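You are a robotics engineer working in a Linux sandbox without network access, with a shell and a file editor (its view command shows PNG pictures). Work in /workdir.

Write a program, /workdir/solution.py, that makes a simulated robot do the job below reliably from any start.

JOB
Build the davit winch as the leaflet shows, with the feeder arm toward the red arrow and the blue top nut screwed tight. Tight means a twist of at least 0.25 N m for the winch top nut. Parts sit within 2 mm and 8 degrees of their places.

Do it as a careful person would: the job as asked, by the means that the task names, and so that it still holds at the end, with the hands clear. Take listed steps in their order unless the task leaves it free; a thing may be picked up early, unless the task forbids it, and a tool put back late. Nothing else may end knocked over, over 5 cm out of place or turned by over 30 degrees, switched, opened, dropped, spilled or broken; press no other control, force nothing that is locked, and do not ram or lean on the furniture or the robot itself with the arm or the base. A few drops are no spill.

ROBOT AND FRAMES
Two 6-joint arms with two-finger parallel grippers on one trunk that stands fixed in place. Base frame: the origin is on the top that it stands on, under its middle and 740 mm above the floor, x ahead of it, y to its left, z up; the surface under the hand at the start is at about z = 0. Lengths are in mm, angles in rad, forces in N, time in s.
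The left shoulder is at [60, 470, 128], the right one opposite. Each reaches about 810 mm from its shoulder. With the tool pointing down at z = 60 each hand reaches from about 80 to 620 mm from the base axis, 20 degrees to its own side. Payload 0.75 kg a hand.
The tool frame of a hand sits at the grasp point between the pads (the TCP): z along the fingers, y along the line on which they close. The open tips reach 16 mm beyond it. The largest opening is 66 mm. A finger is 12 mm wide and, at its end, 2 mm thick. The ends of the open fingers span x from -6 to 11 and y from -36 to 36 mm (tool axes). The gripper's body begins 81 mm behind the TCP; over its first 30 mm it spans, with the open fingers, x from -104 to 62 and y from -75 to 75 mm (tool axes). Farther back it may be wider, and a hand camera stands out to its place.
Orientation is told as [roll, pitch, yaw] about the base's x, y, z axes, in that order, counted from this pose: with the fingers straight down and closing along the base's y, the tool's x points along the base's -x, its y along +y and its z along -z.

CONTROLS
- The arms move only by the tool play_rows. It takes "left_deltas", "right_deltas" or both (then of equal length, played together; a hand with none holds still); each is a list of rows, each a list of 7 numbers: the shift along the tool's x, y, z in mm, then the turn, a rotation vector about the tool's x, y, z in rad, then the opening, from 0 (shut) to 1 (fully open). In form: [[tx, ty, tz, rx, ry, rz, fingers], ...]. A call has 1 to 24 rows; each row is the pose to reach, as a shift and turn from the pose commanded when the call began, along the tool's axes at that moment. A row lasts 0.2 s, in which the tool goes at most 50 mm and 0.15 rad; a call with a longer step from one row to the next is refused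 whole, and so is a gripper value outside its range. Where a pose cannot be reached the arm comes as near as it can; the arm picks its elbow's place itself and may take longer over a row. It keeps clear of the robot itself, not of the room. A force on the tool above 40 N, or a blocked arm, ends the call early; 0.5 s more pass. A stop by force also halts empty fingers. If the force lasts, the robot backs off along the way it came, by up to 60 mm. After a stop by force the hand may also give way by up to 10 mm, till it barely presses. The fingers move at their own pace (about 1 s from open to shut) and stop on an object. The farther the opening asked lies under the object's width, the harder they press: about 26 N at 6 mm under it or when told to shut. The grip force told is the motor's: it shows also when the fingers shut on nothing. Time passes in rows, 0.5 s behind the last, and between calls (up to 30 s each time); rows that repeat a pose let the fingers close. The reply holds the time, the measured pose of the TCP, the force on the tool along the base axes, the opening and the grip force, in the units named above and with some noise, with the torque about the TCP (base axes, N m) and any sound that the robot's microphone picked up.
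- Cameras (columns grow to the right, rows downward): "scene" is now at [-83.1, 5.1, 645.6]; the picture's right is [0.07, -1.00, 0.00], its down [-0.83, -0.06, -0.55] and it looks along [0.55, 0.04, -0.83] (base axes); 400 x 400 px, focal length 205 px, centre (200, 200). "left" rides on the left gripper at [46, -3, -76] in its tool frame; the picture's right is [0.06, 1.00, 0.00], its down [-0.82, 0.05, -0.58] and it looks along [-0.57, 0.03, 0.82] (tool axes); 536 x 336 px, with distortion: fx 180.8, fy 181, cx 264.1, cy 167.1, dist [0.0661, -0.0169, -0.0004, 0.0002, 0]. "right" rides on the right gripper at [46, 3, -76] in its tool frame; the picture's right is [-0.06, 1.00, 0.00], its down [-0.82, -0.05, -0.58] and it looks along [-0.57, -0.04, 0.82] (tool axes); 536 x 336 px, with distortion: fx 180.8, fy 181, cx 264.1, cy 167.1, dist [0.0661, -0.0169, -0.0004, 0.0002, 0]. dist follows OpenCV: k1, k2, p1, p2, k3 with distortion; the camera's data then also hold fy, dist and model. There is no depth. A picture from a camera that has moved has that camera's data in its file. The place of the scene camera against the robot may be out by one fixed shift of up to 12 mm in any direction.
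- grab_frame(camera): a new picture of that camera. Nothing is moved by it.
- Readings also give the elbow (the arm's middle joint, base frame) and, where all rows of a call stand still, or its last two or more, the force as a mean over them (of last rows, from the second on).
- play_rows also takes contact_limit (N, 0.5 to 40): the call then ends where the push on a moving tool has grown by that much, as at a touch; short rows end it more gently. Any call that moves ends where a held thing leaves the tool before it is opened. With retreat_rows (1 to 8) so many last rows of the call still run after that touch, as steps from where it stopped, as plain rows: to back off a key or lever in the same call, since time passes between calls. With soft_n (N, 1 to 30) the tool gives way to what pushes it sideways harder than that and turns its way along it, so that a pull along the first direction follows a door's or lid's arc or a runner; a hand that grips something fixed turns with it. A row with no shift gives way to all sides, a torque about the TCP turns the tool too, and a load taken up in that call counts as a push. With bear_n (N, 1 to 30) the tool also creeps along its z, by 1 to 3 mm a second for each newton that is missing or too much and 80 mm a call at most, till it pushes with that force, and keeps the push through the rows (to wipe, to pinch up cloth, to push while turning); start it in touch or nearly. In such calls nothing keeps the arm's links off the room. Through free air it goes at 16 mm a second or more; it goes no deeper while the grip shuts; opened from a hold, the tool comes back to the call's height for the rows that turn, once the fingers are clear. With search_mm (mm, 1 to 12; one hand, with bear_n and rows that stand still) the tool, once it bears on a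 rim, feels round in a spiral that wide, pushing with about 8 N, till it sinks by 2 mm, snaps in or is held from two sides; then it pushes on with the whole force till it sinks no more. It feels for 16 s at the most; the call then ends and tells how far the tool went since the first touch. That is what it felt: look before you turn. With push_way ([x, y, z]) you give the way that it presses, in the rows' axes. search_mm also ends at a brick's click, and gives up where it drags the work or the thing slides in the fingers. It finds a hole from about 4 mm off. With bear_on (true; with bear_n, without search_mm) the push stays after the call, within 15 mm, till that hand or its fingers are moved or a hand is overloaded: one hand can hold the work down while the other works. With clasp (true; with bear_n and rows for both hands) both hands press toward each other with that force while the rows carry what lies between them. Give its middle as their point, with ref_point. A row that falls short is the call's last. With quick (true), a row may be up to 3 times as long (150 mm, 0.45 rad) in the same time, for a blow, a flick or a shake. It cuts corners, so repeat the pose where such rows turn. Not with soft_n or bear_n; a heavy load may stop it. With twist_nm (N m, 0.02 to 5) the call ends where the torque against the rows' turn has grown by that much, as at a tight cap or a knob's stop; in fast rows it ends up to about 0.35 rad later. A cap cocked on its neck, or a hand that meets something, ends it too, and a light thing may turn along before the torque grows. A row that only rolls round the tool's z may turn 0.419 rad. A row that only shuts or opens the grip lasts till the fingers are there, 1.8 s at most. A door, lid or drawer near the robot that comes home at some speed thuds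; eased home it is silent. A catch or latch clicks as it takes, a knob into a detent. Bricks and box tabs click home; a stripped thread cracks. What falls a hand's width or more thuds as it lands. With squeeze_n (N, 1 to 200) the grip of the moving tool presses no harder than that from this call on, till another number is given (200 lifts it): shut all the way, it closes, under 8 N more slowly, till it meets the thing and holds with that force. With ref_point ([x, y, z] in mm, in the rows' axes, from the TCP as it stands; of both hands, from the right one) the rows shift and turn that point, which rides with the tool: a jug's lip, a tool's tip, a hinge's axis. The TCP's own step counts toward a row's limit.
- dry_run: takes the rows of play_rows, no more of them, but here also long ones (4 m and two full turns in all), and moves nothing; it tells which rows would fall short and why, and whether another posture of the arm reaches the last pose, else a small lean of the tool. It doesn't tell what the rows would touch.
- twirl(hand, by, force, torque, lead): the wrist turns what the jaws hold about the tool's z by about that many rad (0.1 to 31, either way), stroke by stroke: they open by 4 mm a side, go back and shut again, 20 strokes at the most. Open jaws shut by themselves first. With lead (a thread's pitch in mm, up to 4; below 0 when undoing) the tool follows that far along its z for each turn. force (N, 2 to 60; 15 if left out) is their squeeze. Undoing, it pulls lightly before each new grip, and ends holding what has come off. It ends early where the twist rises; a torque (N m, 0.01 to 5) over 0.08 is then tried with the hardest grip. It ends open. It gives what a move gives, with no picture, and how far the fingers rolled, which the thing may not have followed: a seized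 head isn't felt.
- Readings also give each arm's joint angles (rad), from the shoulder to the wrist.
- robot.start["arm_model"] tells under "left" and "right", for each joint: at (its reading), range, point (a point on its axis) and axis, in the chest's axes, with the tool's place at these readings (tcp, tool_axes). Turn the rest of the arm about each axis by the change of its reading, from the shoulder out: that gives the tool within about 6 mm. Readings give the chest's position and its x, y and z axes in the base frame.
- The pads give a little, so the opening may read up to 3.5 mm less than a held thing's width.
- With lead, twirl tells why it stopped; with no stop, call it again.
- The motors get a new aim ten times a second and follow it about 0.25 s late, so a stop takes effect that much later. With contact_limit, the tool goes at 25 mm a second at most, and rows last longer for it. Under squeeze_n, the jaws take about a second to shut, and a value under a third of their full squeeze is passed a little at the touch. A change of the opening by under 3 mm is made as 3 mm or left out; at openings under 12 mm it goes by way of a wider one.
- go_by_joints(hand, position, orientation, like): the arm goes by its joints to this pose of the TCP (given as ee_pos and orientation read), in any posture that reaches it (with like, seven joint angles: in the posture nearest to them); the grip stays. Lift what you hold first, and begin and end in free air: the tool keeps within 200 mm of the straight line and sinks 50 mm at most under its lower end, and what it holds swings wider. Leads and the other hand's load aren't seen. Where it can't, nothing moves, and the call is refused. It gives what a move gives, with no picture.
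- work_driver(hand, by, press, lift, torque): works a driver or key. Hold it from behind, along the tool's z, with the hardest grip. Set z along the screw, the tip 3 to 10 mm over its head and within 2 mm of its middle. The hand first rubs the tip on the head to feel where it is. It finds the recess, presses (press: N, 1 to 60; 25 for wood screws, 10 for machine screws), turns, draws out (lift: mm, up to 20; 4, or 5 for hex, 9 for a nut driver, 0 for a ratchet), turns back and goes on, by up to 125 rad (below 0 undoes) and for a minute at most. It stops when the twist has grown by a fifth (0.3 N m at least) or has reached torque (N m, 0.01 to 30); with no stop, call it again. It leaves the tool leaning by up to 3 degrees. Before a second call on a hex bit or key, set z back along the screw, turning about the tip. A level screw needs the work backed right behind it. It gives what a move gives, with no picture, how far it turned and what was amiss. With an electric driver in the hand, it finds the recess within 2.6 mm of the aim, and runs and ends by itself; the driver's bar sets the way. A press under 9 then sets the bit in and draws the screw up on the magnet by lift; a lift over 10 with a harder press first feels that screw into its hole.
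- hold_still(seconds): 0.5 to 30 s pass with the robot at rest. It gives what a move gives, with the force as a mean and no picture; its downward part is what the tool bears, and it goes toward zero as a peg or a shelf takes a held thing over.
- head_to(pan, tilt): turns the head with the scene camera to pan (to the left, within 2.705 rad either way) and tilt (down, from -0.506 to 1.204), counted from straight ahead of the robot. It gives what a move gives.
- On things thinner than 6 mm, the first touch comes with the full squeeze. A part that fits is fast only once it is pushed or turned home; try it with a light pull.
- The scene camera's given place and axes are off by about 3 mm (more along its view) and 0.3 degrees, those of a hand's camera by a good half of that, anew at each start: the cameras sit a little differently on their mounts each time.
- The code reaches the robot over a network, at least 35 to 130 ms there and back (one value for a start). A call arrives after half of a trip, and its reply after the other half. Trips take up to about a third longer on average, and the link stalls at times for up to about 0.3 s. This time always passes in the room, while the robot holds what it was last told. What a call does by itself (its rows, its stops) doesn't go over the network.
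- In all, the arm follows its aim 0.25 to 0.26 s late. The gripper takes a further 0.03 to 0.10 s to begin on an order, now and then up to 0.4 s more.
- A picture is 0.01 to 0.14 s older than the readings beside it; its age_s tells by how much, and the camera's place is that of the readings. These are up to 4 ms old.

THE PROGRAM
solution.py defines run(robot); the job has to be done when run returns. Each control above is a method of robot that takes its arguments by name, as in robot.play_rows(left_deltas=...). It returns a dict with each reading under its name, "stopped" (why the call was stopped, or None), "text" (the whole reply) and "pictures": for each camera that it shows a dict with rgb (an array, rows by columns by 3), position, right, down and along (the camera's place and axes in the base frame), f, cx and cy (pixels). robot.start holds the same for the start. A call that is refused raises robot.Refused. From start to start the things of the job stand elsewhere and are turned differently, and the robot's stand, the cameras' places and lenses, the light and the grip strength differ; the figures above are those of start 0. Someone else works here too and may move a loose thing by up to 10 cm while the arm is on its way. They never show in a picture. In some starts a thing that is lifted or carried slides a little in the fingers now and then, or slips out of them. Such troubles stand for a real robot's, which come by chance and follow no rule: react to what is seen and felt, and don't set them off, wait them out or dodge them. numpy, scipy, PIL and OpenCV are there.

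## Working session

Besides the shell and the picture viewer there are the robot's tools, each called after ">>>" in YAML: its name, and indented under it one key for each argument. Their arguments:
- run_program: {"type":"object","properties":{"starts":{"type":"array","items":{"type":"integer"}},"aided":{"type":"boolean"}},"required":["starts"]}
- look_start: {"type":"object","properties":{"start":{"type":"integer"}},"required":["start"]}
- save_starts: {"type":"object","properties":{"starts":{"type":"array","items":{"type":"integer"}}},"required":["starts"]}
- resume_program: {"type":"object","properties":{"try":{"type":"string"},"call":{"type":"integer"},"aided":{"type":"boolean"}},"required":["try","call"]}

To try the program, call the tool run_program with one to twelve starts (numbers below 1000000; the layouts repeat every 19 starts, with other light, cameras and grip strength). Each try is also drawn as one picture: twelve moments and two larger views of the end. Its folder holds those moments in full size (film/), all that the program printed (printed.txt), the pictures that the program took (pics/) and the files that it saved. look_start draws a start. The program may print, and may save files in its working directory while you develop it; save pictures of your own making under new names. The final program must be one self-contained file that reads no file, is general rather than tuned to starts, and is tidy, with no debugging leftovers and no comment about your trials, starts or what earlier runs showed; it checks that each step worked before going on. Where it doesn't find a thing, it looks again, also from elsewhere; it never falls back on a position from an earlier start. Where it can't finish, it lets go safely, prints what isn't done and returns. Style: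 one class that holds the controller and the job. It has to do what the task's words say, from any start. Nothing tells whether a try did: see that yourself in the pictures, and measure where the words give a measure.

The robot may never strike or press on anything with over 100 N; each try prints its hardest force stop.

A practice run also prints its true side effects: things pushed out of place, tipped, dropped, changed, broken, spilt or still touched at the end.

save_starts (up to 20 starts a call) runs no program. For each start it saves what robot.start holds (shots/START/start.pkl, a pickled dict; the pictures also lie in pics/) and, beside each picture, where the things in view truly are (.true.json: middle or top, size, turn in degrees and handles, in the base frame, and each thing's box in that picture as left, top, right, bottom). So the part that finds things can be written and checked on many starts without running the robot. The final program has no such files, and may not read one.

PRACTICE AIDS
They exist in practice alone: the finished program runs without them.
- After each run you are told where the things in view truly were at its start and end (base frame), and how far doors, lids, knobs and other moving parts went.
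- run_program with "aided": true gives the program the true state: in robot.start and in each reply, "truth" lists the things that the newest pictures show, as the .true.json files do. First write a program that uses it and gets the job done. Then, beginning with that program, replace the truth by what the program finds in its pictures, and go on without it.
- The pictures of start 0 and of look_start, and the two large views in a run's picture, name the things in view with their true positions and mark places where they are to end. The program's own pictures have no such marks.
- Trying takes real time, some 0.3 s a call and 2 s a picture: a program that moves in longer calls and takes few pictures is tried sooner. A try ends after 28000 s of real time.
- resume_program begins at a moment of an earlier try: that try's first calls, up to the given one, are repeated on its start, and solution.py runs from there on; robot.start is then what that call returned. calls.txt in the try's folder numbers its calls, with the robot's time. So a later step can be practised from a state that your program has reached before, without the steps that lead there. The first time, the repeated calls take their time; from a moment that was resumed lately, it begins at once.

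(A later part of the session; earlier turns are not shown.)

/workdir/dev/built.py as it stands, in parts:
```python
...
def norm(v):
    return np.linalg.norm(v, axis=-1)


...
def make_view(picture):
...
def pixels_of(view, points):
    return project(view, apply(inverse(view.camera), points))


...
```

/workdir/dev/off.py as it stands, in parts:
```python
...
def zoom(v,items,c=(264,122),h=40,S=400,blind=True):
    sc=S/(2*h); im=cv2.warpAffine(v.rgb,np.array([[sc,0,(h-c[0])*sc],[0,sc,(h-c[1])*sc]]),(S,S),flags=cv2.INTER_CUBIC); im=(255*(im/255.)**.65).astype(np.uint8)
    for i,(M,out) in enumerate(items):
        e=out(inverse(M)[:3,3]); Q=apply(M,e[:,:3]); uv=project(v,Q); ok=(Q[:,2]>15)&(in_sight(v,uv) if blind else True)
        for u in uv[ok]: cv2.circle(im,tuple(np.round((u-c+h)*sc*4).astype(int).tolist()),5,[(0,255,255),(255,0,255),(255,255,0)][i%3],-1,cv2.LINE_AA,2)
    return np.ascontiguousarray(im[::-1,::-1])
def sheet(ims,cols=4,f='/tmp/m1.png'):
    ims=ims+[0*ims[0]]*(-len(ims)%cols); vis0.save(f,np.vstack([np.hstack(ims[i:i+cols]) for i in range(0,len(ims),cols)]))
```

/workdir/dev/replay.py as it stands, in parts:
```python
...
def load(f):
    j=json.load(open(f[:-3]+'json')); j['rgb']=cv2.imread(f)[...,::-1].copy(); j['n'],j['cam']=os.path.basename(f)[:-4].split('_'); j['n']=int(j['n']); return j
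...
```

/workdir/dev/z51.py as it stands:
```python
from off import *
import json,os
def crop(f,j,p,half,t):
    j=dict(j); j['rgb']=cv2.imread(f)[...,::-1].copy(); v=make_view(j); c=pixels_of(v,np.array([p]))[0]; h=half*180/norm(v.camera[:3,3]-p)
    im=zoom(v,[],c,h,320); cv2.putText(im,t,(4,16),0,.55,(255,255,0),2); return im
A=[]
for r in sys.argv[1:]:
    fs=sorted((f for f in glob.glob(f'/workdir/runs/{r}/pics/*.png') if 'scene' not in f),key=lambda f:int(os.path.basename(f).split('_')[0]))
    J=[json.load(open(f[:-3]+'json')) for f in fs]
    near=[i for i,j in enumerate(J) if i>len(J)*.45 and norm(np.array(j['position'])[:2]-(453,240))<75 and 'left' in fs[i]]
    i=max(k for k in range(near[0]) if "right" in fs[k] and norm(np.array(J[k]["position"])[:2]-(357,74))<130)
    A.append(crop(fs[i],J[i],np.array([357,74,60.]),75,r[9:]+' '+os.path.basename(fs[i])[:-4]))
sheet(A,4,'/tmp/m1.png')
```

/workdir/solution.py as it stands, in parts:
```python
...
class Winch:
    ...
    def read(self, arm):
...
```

View /tmp/a1.png

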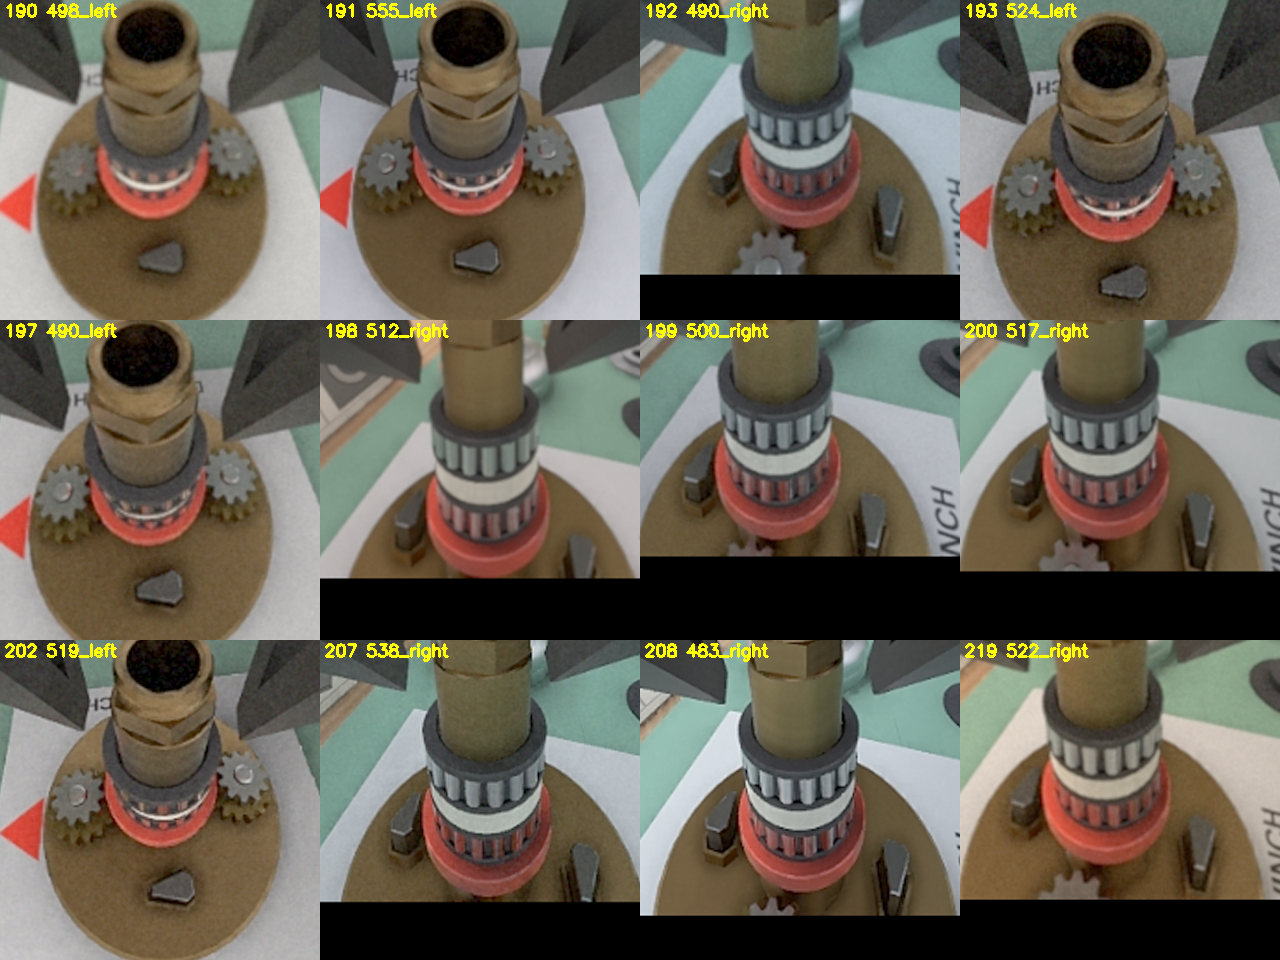

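View /tmp/m1.png

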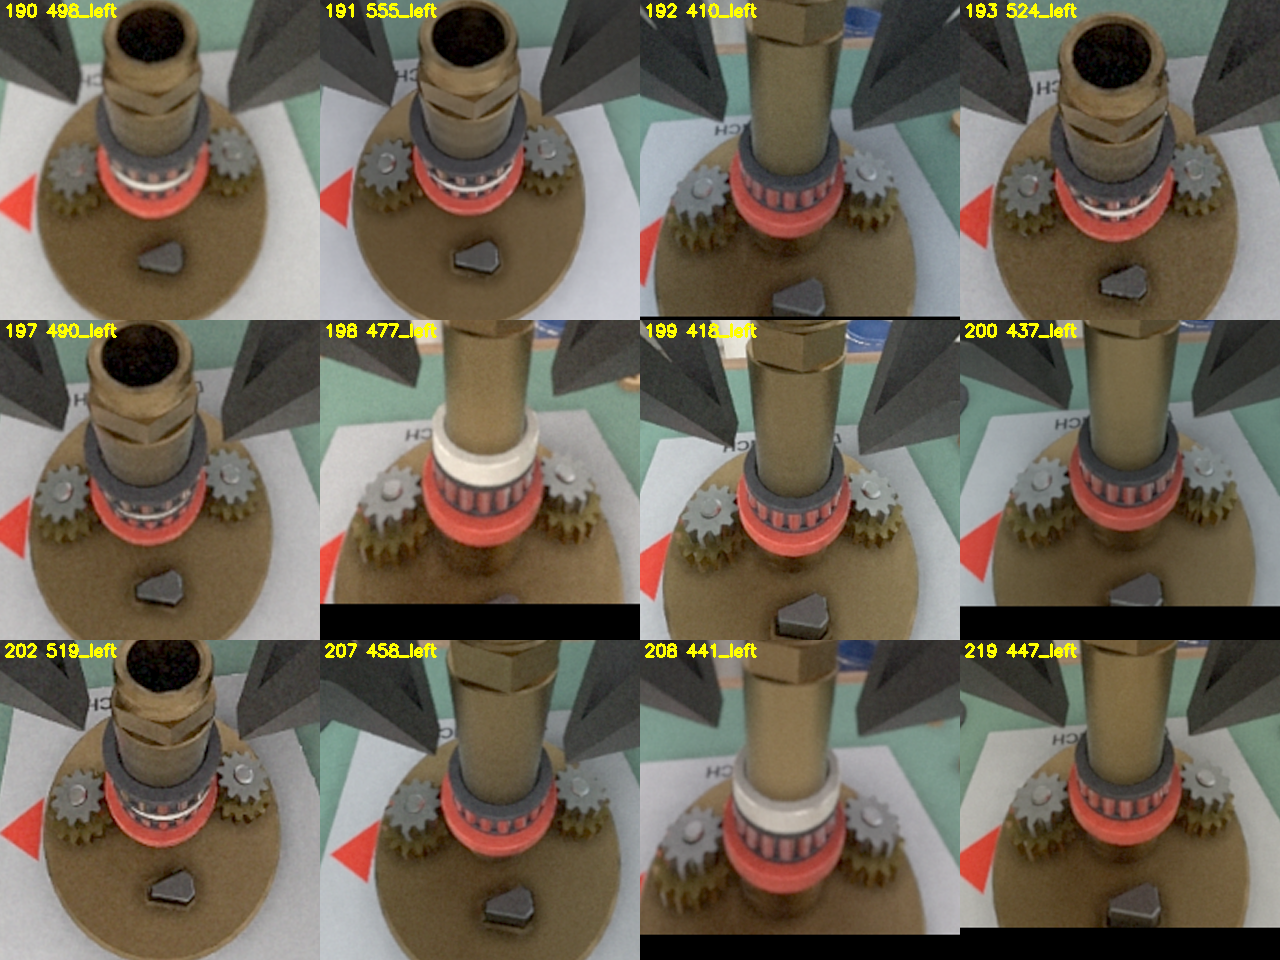

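View /tmp/m2.png

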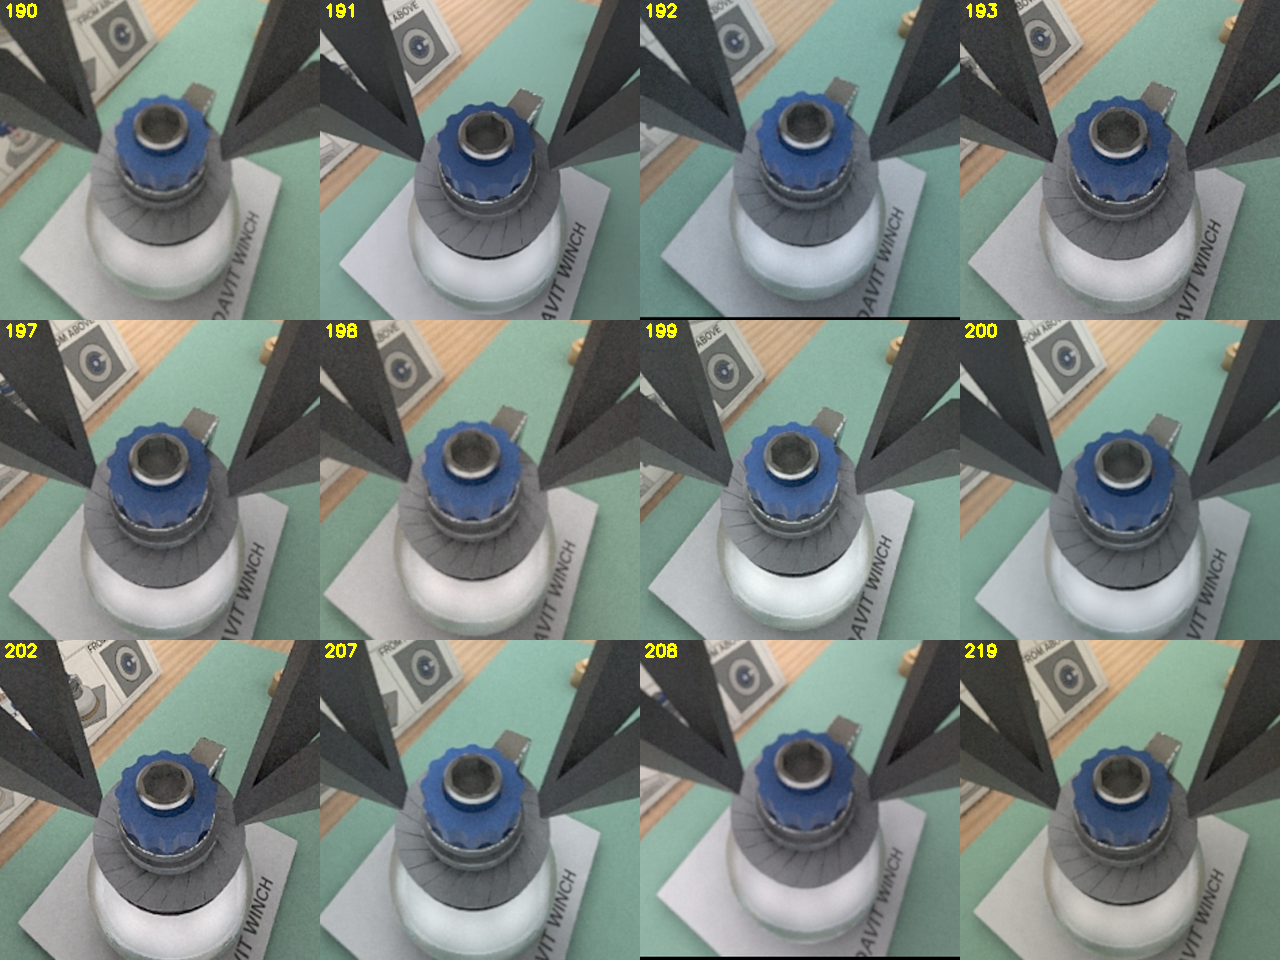

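```bash
cd /workdir/dev; python3 z51.py 054_start190 054_start191 054_start193 054_start197 054_start202; ls -la /tmp/m1.png
```

```text
-rw-r--r-- 1 agent agent 640094 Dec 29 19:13 /tmp/m1.png
```

View /tmp/m1.png

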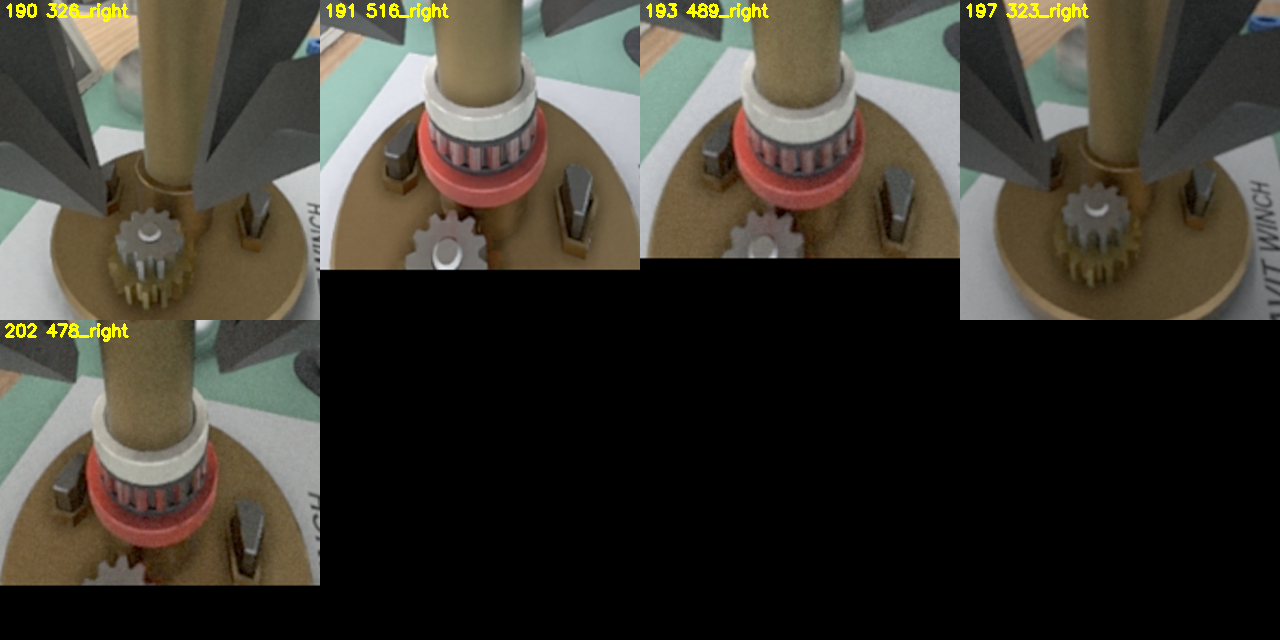

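```bash
cd /workdir; wc -l solution.py; python3 -c "import ast;ast.parse(open('solution.py').read());print('ok')"; grep -n -i -E "open\(|pickle|truth|imwrite|\.save\(|start [0-9]|trial|debug|TODO" solution.py | head; grep -n "^class \|^def \|^import \|^from " solution.py
```

```text
2043 solution.py
ok
7:import math
8:from types import SimpleNamespace as Record
10:import cv2
11:import numpy as np
12:from scipy.spatial.transform import Rotation
21:def rot(axis, angle):
30:def pose(R=None, p=(0, 0, 0)):
38:def upright(p, yaw=0.0):
42:def inverse(M):
46:def apply(M, points):
50:def shifted(M, by):
54:def from_vector(v):
59:def to_vector(M):
63:def skew(v):
67:def adjoint(M):
75:def wrap(angle, period=TURN):
79:def yaw_of(M):
83:def heading(angle):
87:def tool_axes(yaw, tilt):
92:def block(xs, ys, zs):
96:def norm(v):
106:def arm_dimensions(model, chest):
116:def forward(arm, q):
130:def joints_for(arm, tool):
144:def jacobian(tool, points, axes):
151:def camera_pose(picture):
156:def make_view(picture):
165:def project(view, points):
178:def pixels_of(view, points):
182:def in_sight(view, uv, margin=3):
190:def sample(image, uv):
197:def blot(view, points, grow):
204:def tints(rgb):
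214:def rim(radius, z, centre=(0, 0), count=None):
221:def segment(a, b, count, skip=0.12):
227:def loop(corners, z, spacing, skip=0.12):
233:def flanks(radius, low, high, eye, centre=(0, 0), count=8):
241:def facing(edges, eye, sign=1):
247:def arc(radius, z, eye, share):
253:def behind(points, eye, cylinders, pad=0.0):
268:def nearest_edges(view, uv, normals, reach):
283:def steps_across(view, poses, edges):
292:def fit_outline(view, outline, seen_at, spread, reaches, first=None, frame=None):
331:def spread_of(shift, turn):
351:def hexagon(flats):
355:def toothed(teeth, root, tip, foot, land, height, first):
364:def shape(height, radius, hold, face, colour, across=np.radians(np.arange(0, 360, 10)), middle=0.0, **more):
424:def fallen(kind, axis, level, widths, middle, ends=2, slope=0.0, roll=0.0, **more):
442:def unheld(kind, **changes):
459:def step(kind, x, y, seat, *gates, yaw=0.0):
477:def end_edges(edges, eye, way):
482:def prism_edges(corners, low, high, eye):
493:def part_outline(form, eye, tiers=()):
517:def pedestal_outline(eye, covers=()):
530:def finger_outline(gap):
545:def mask_fingers(view, mount, gap):
554:def from_above(view, centre, z, half, step):
563:def greenness(rgb):
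568:def slide(image, kernel):
572:def spot_pedestal(view, centre, half, yaws):
596:def spot_mat(view, pedestal):
608:def spot_leaflet(view, mat):
644:def colour_code(rgb):
650:def flat_outline(form, eye):
663:def spot_part(view, form, place, half, most):
703:def spot_closer(view, form, place):
712:def swivelled(arm, turn, shift):
718:def axle_match(view, poses, eye):
733:def gapes(view, mouth):
750:def joint_loads(arm, q):
760:def joint_errors(arm, q):
765:def true_pose(arm, q, read):
774:def within_reach(arm, tool):
785:def readings_for(arm, tool):
794:def depth_doubt(form, seen_at):
801:def play_in_grip(arm, shift, turn):
808:def observe(arm, view, outline, place, reaches, least, first=None, form=None):
833:def watch_anew(arm, form, doubt):
840:def forget(arm, travel):
858:def lag_terms(arm, q, way):
863:def lag_at(arm, q, way):
868:def learn_lags(arm, lag, moved):
890:def hand_points(gap):
899:def part_points(form):
903:def cylinders_of(bulk, place):
909:def holder_of(part):
913:def sunk_depth(holder):
918:def bulk_of(part):
922:def beyond(*gaps):
927:def from_leaflet(leaflet, points):
936:def clearance(room, points, floor=True):
954:def from_mast(points):
958:def link_clearance(room, arm, q):
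969:def strain(room, arm, tool):
983:def grasp_pose(form, place, hold, tilt):
991:def hold_cost(room, arm, tool, points, rise):
1012:def hold_costs(room, arms, form, place, rise, slack, holds=None):
1022:def setting_down(form, costs, goal, gates):
1034:def standing_up(room, arms, form, places, gates):
1045:def best_leg(form, arms, from_costs, endings):
1053:def vantages(room, arm, target, distance):
1067:def route(room, arm, start, goal, points):
1108:class Setback(Exception):
1112:class Winch:
2042:def run(robot):
```

```bash
cd /workdir/dev; cat z51.py; ls -d /workdir/*/054_start190 /workdir/*054_start190* 2>/dev/null; d=$(ls -d /workdir/*/054_start190 2>/dev/null | head -1); ls $d/pics | grep png | tr '\n' ' ' | head -c 3000; echo; head -40 $d/printed.txt
```

```text
from off import *
import json,os
def crop(f,j,p,half,t):
    j=dict(j); j['rgb']=cv2.imread(f)[...,::-1].copy(); v=make_view(j); c=pixels_of(v,np.array([p]))[0]; h=half*180/norm(v.camera[:3,3]-p)
    im=zoom(v,[],c,h,320); cv2.putText(im,t,(4,16),0,.55,(255,255,0),2); return im
A=[]
for r in sys.argv[1:]:
    fs=sorted((f for f in glob.glob(f'/workdir/runs/{r}/pics/*.png') if 'scene' not in f),key=lambda f:int(os.path.basename(f).split('_')[0]))
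    J=[json.load(open(f[:-3]+'json')) for f in fs]
    near=[i for i,j in enumerate(J) if i>len(J)*.45 and norm(np.array(j['position'])[:2]-(453,240))<75 and 'left' in fs[i]]
    i=max(k for k in range(near[0]) if "right" in fs[k] and norm(np.array(J[k]["position"])[:2]-(357,74))<130)
    A.append(crop(fs[i],J[i],np.array([357,74,60.]),75,r[9:]+' '+os.path.basename(fs[i])[:-4]))
sheet(A,4,'/tmp/m1.png')
/workdir/runs/054_start190
000_left.png 000_right.png 000_scene.png 006_scene.png 007_left.png 009_left.png 012_left.png 015_left.png 016_right.png 020_right.png 023_right.png 025_right.png 026_left.png 027_right.png 030_right.png 034_left.png 037_left.png 039_left.png 042_left.png 047_right.png 050_right.png 052_right.png 054_right.png 058_right.png 060_right.png 063_right.png 065_right.png 067_right.png 069_right.png 073_right.png 075_right.png 080_right.png 082_right.png 085_right.png 087_right.png 089_right.png 092_right.png 095_right.png 097_right.png 099_right.png 106_right.png 109_right.png 111_right.png 113_right.png 116_right.png 119_right.png 121_right.png 123_right.png 125_right.png 127_right.png 132_right.png 136_left.png 138_left.png 140_left.png 142_left.png 145_left.png 148_left.png 150_left.png 153_left.png 155_left.png 157_left.png 160_left.png 162_left.png 166_left.png 170_right.png 172_right.png 174_right.png 176_right.png 180_right.png 182_right.png 184_right.png 187_right.png 189_right.png 191_right.png 194_right.png 196_right.png 200_right.png 204_left.png 206_left.png 208_left.png 210_left.png 213_left.png 215_left.png 218_left.png 220_left.png 222_left.png 224_left.png 226_left.png 228_left.png 232_left.png 237_right.png 239_right.png 241_right.png 243_right.png 246_right.png 249_right.png 251_right.png 253_right.png 255_right.png 257_right.png 259_right.png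 263_right.png 267_left.png 269_left.png 271_left.png 273_left.png 275_left.png 278_left.png 281_left.png 283_left.png 285_left.png 287_left.png 289_left.png 293_left.png 297_right.png 299_right.png 301_right.png 303_right.png 306_right.png 308_right.png 310_right.png 312_right.png 314_right.png 316_right.png 320_right.png 322_right.png 326_right.png 330_left.png 333_left.png 335_left.png 337_left.png 340_left.png 342_left.png 344_left.png 346_left.png 348_left.png 350_left.png 352_left.png 354_left.png 356_left.png 359_left.png 361_left.png 363_left.png 365_left.png 367_left.png 369_left.png 373_left.png 375_left.png 377_left.png 379_left.png 381_left.png 384_left.png 386_left.png 389_left.png 391_left.png 393_left.png 395_left.png 397_left.png 399_left.png 401_left.png 403_left.png 405_left.png 407_left.png 409_left.png 411_left.png 414_left.png 416_left.png 418_left.png 422_left.png 424_left.png 426_left.png 428_left.png 430_left.png 433_left.png 435_left.png 437_left.png 440_left.png 442_left.png 444_left.png 446_left.png 448_left.png 450_left.png 452_left.png 454_left.png 456_left.png 458_left.png 462_left.png 464_left.png 466_left.png 468_left.png 471_left.png 474_left.png 476_left.png 478_left.png 480_left.png 482_left.png 484_left.png 486_left.png 488_left.png 490_left.png 492_left.png 494_left.png 498_left.png 501_left.png 503_left.png 505_left.png 507_left.png 509_left.png 512_left.png 514_left.png 516_left.png 518_left.png 520_left.png 522_left.png 524_left.png 526_left.png 528_left.png 530_left.png 532_left.png 536_left.png 538_left.png 542_left.png 544_left.png 546_left.png 548_left.
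grey jaw: it is not where it was
The winch is built, and its top nut is tight at 0.36 N m.
```

```bash
cd /workdir/dev; cat > z60.py <<'E'
from off import *
import json,os
def crop(f,j,p,half,t):
    j=dict(j); j['rgb']=cv2.imread(f)[...,::-1].copy(); v=make_view(j); c=pixels_of(v,np.array([p]))[0]; h=half*180/norm(v.camera[:3,3]-p)
    im=zoom(v,[],c,h,320); cv2.putText(im,t,(4,16),0,.55,(255,255,0),2); return im
A=[]
for r in sys.argv[1:]:
    fs=sorted((f for f in glob.glob(f'/workdir/runs/{r}/pics/*.png') if 'right' in f),key=lambda f:int(os.path.basename(f).split('_')[0]))
    J=[json.load(open(f[:-3]+'json')) for f in fs]
    idx=[k for k in range(len(J)) if norm(np.array(J[k]["position"])[:2]-(357,74))<130]
    print(r,[os.path.basename(fs[k])[:3] for k in idx])
    pick=[k for k in idx if 195<int(os.path.basename(fs[k])[:3])]
    pick=[pick[int(round(t))] for t in np.linspace(0,len(pick)-1,8)]
    for i in pick:
        A.append(crop(fs[i],J[i],np.array([357,74,40.]),70,r[9:]+' '+os.path.basename(fs[i])[:-4]))
sheet(A,4,'/tmp/m3.png')
E
python3 z60.py 054_start190 054_start197
```

```text
054_start190 ['020', '060', '063', '065', '067', '069', '073', '075', '080', '119', '121', '123', '125', '127', '132', '182', '184', '187', '189', '191', '194', '196', '200', '249', '251', '253', '255', '257', '259', '263', '308', '310', '312', '314', '316', '320', '322', '326']
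054_start197 ['020', '061', '063', '065', '067', '070', '072', '077', '118', '120', '122', '124', '127', '129', '133', '182', '184', '187', '189', '191', '193', '196', '200', '247', '249', '251', '253', '255', '257', '259', '264', '310', '312', '314', '316', '318', '323']
```

View /tmp/m3.png

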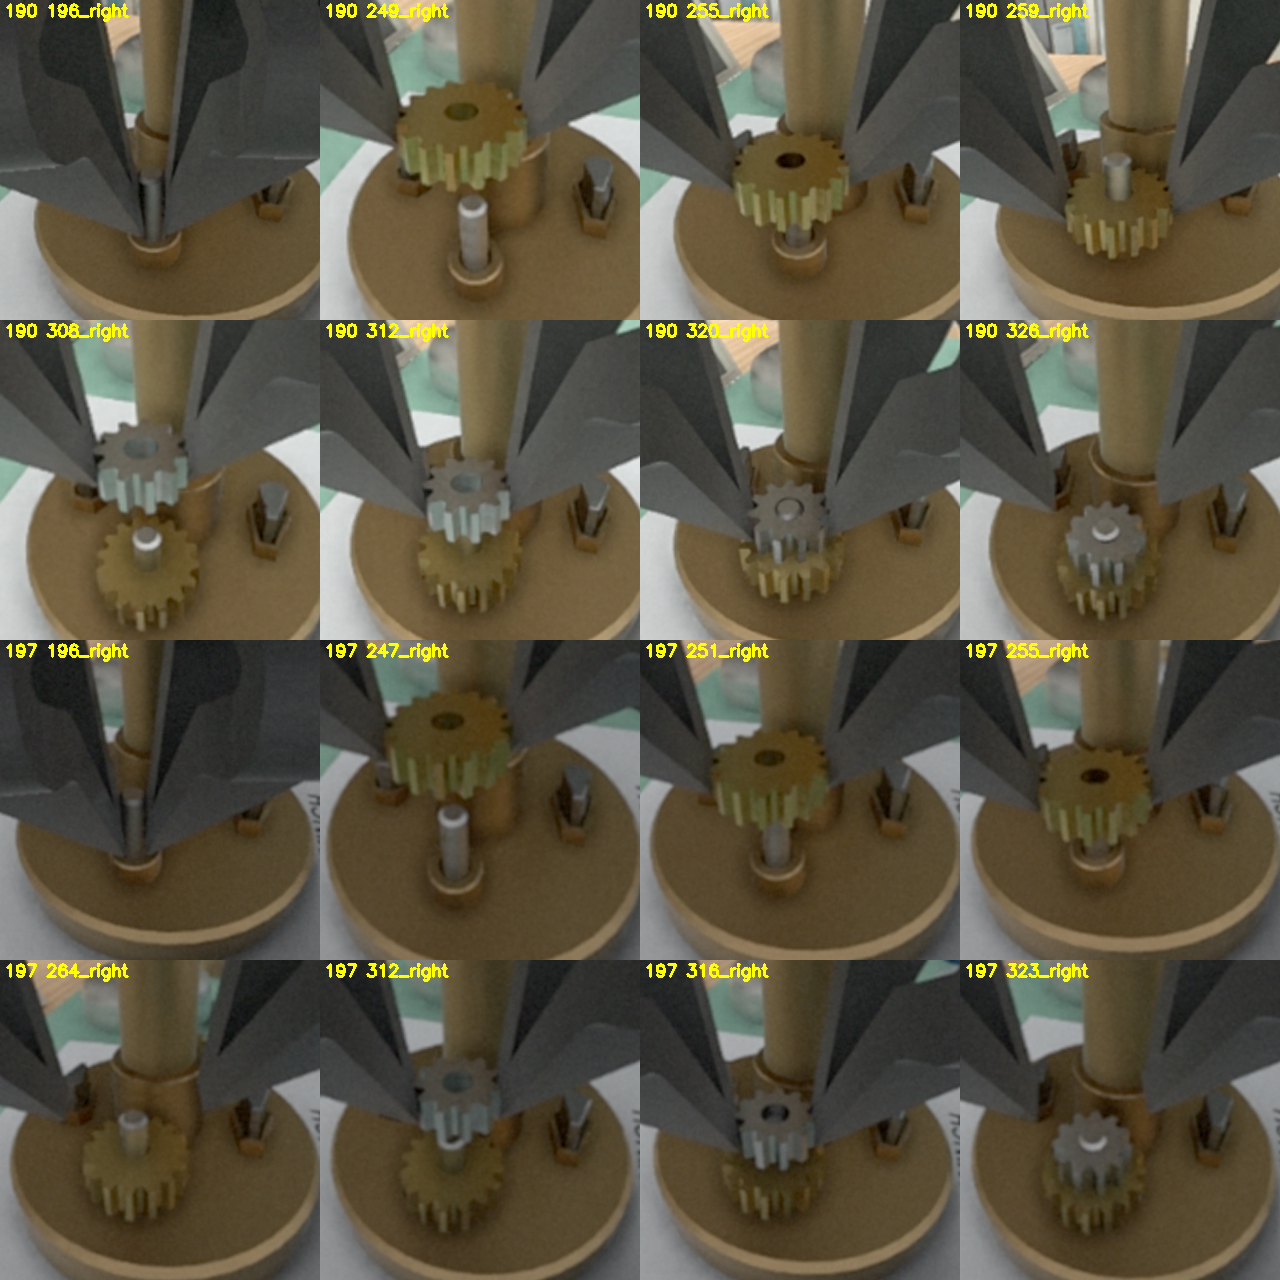

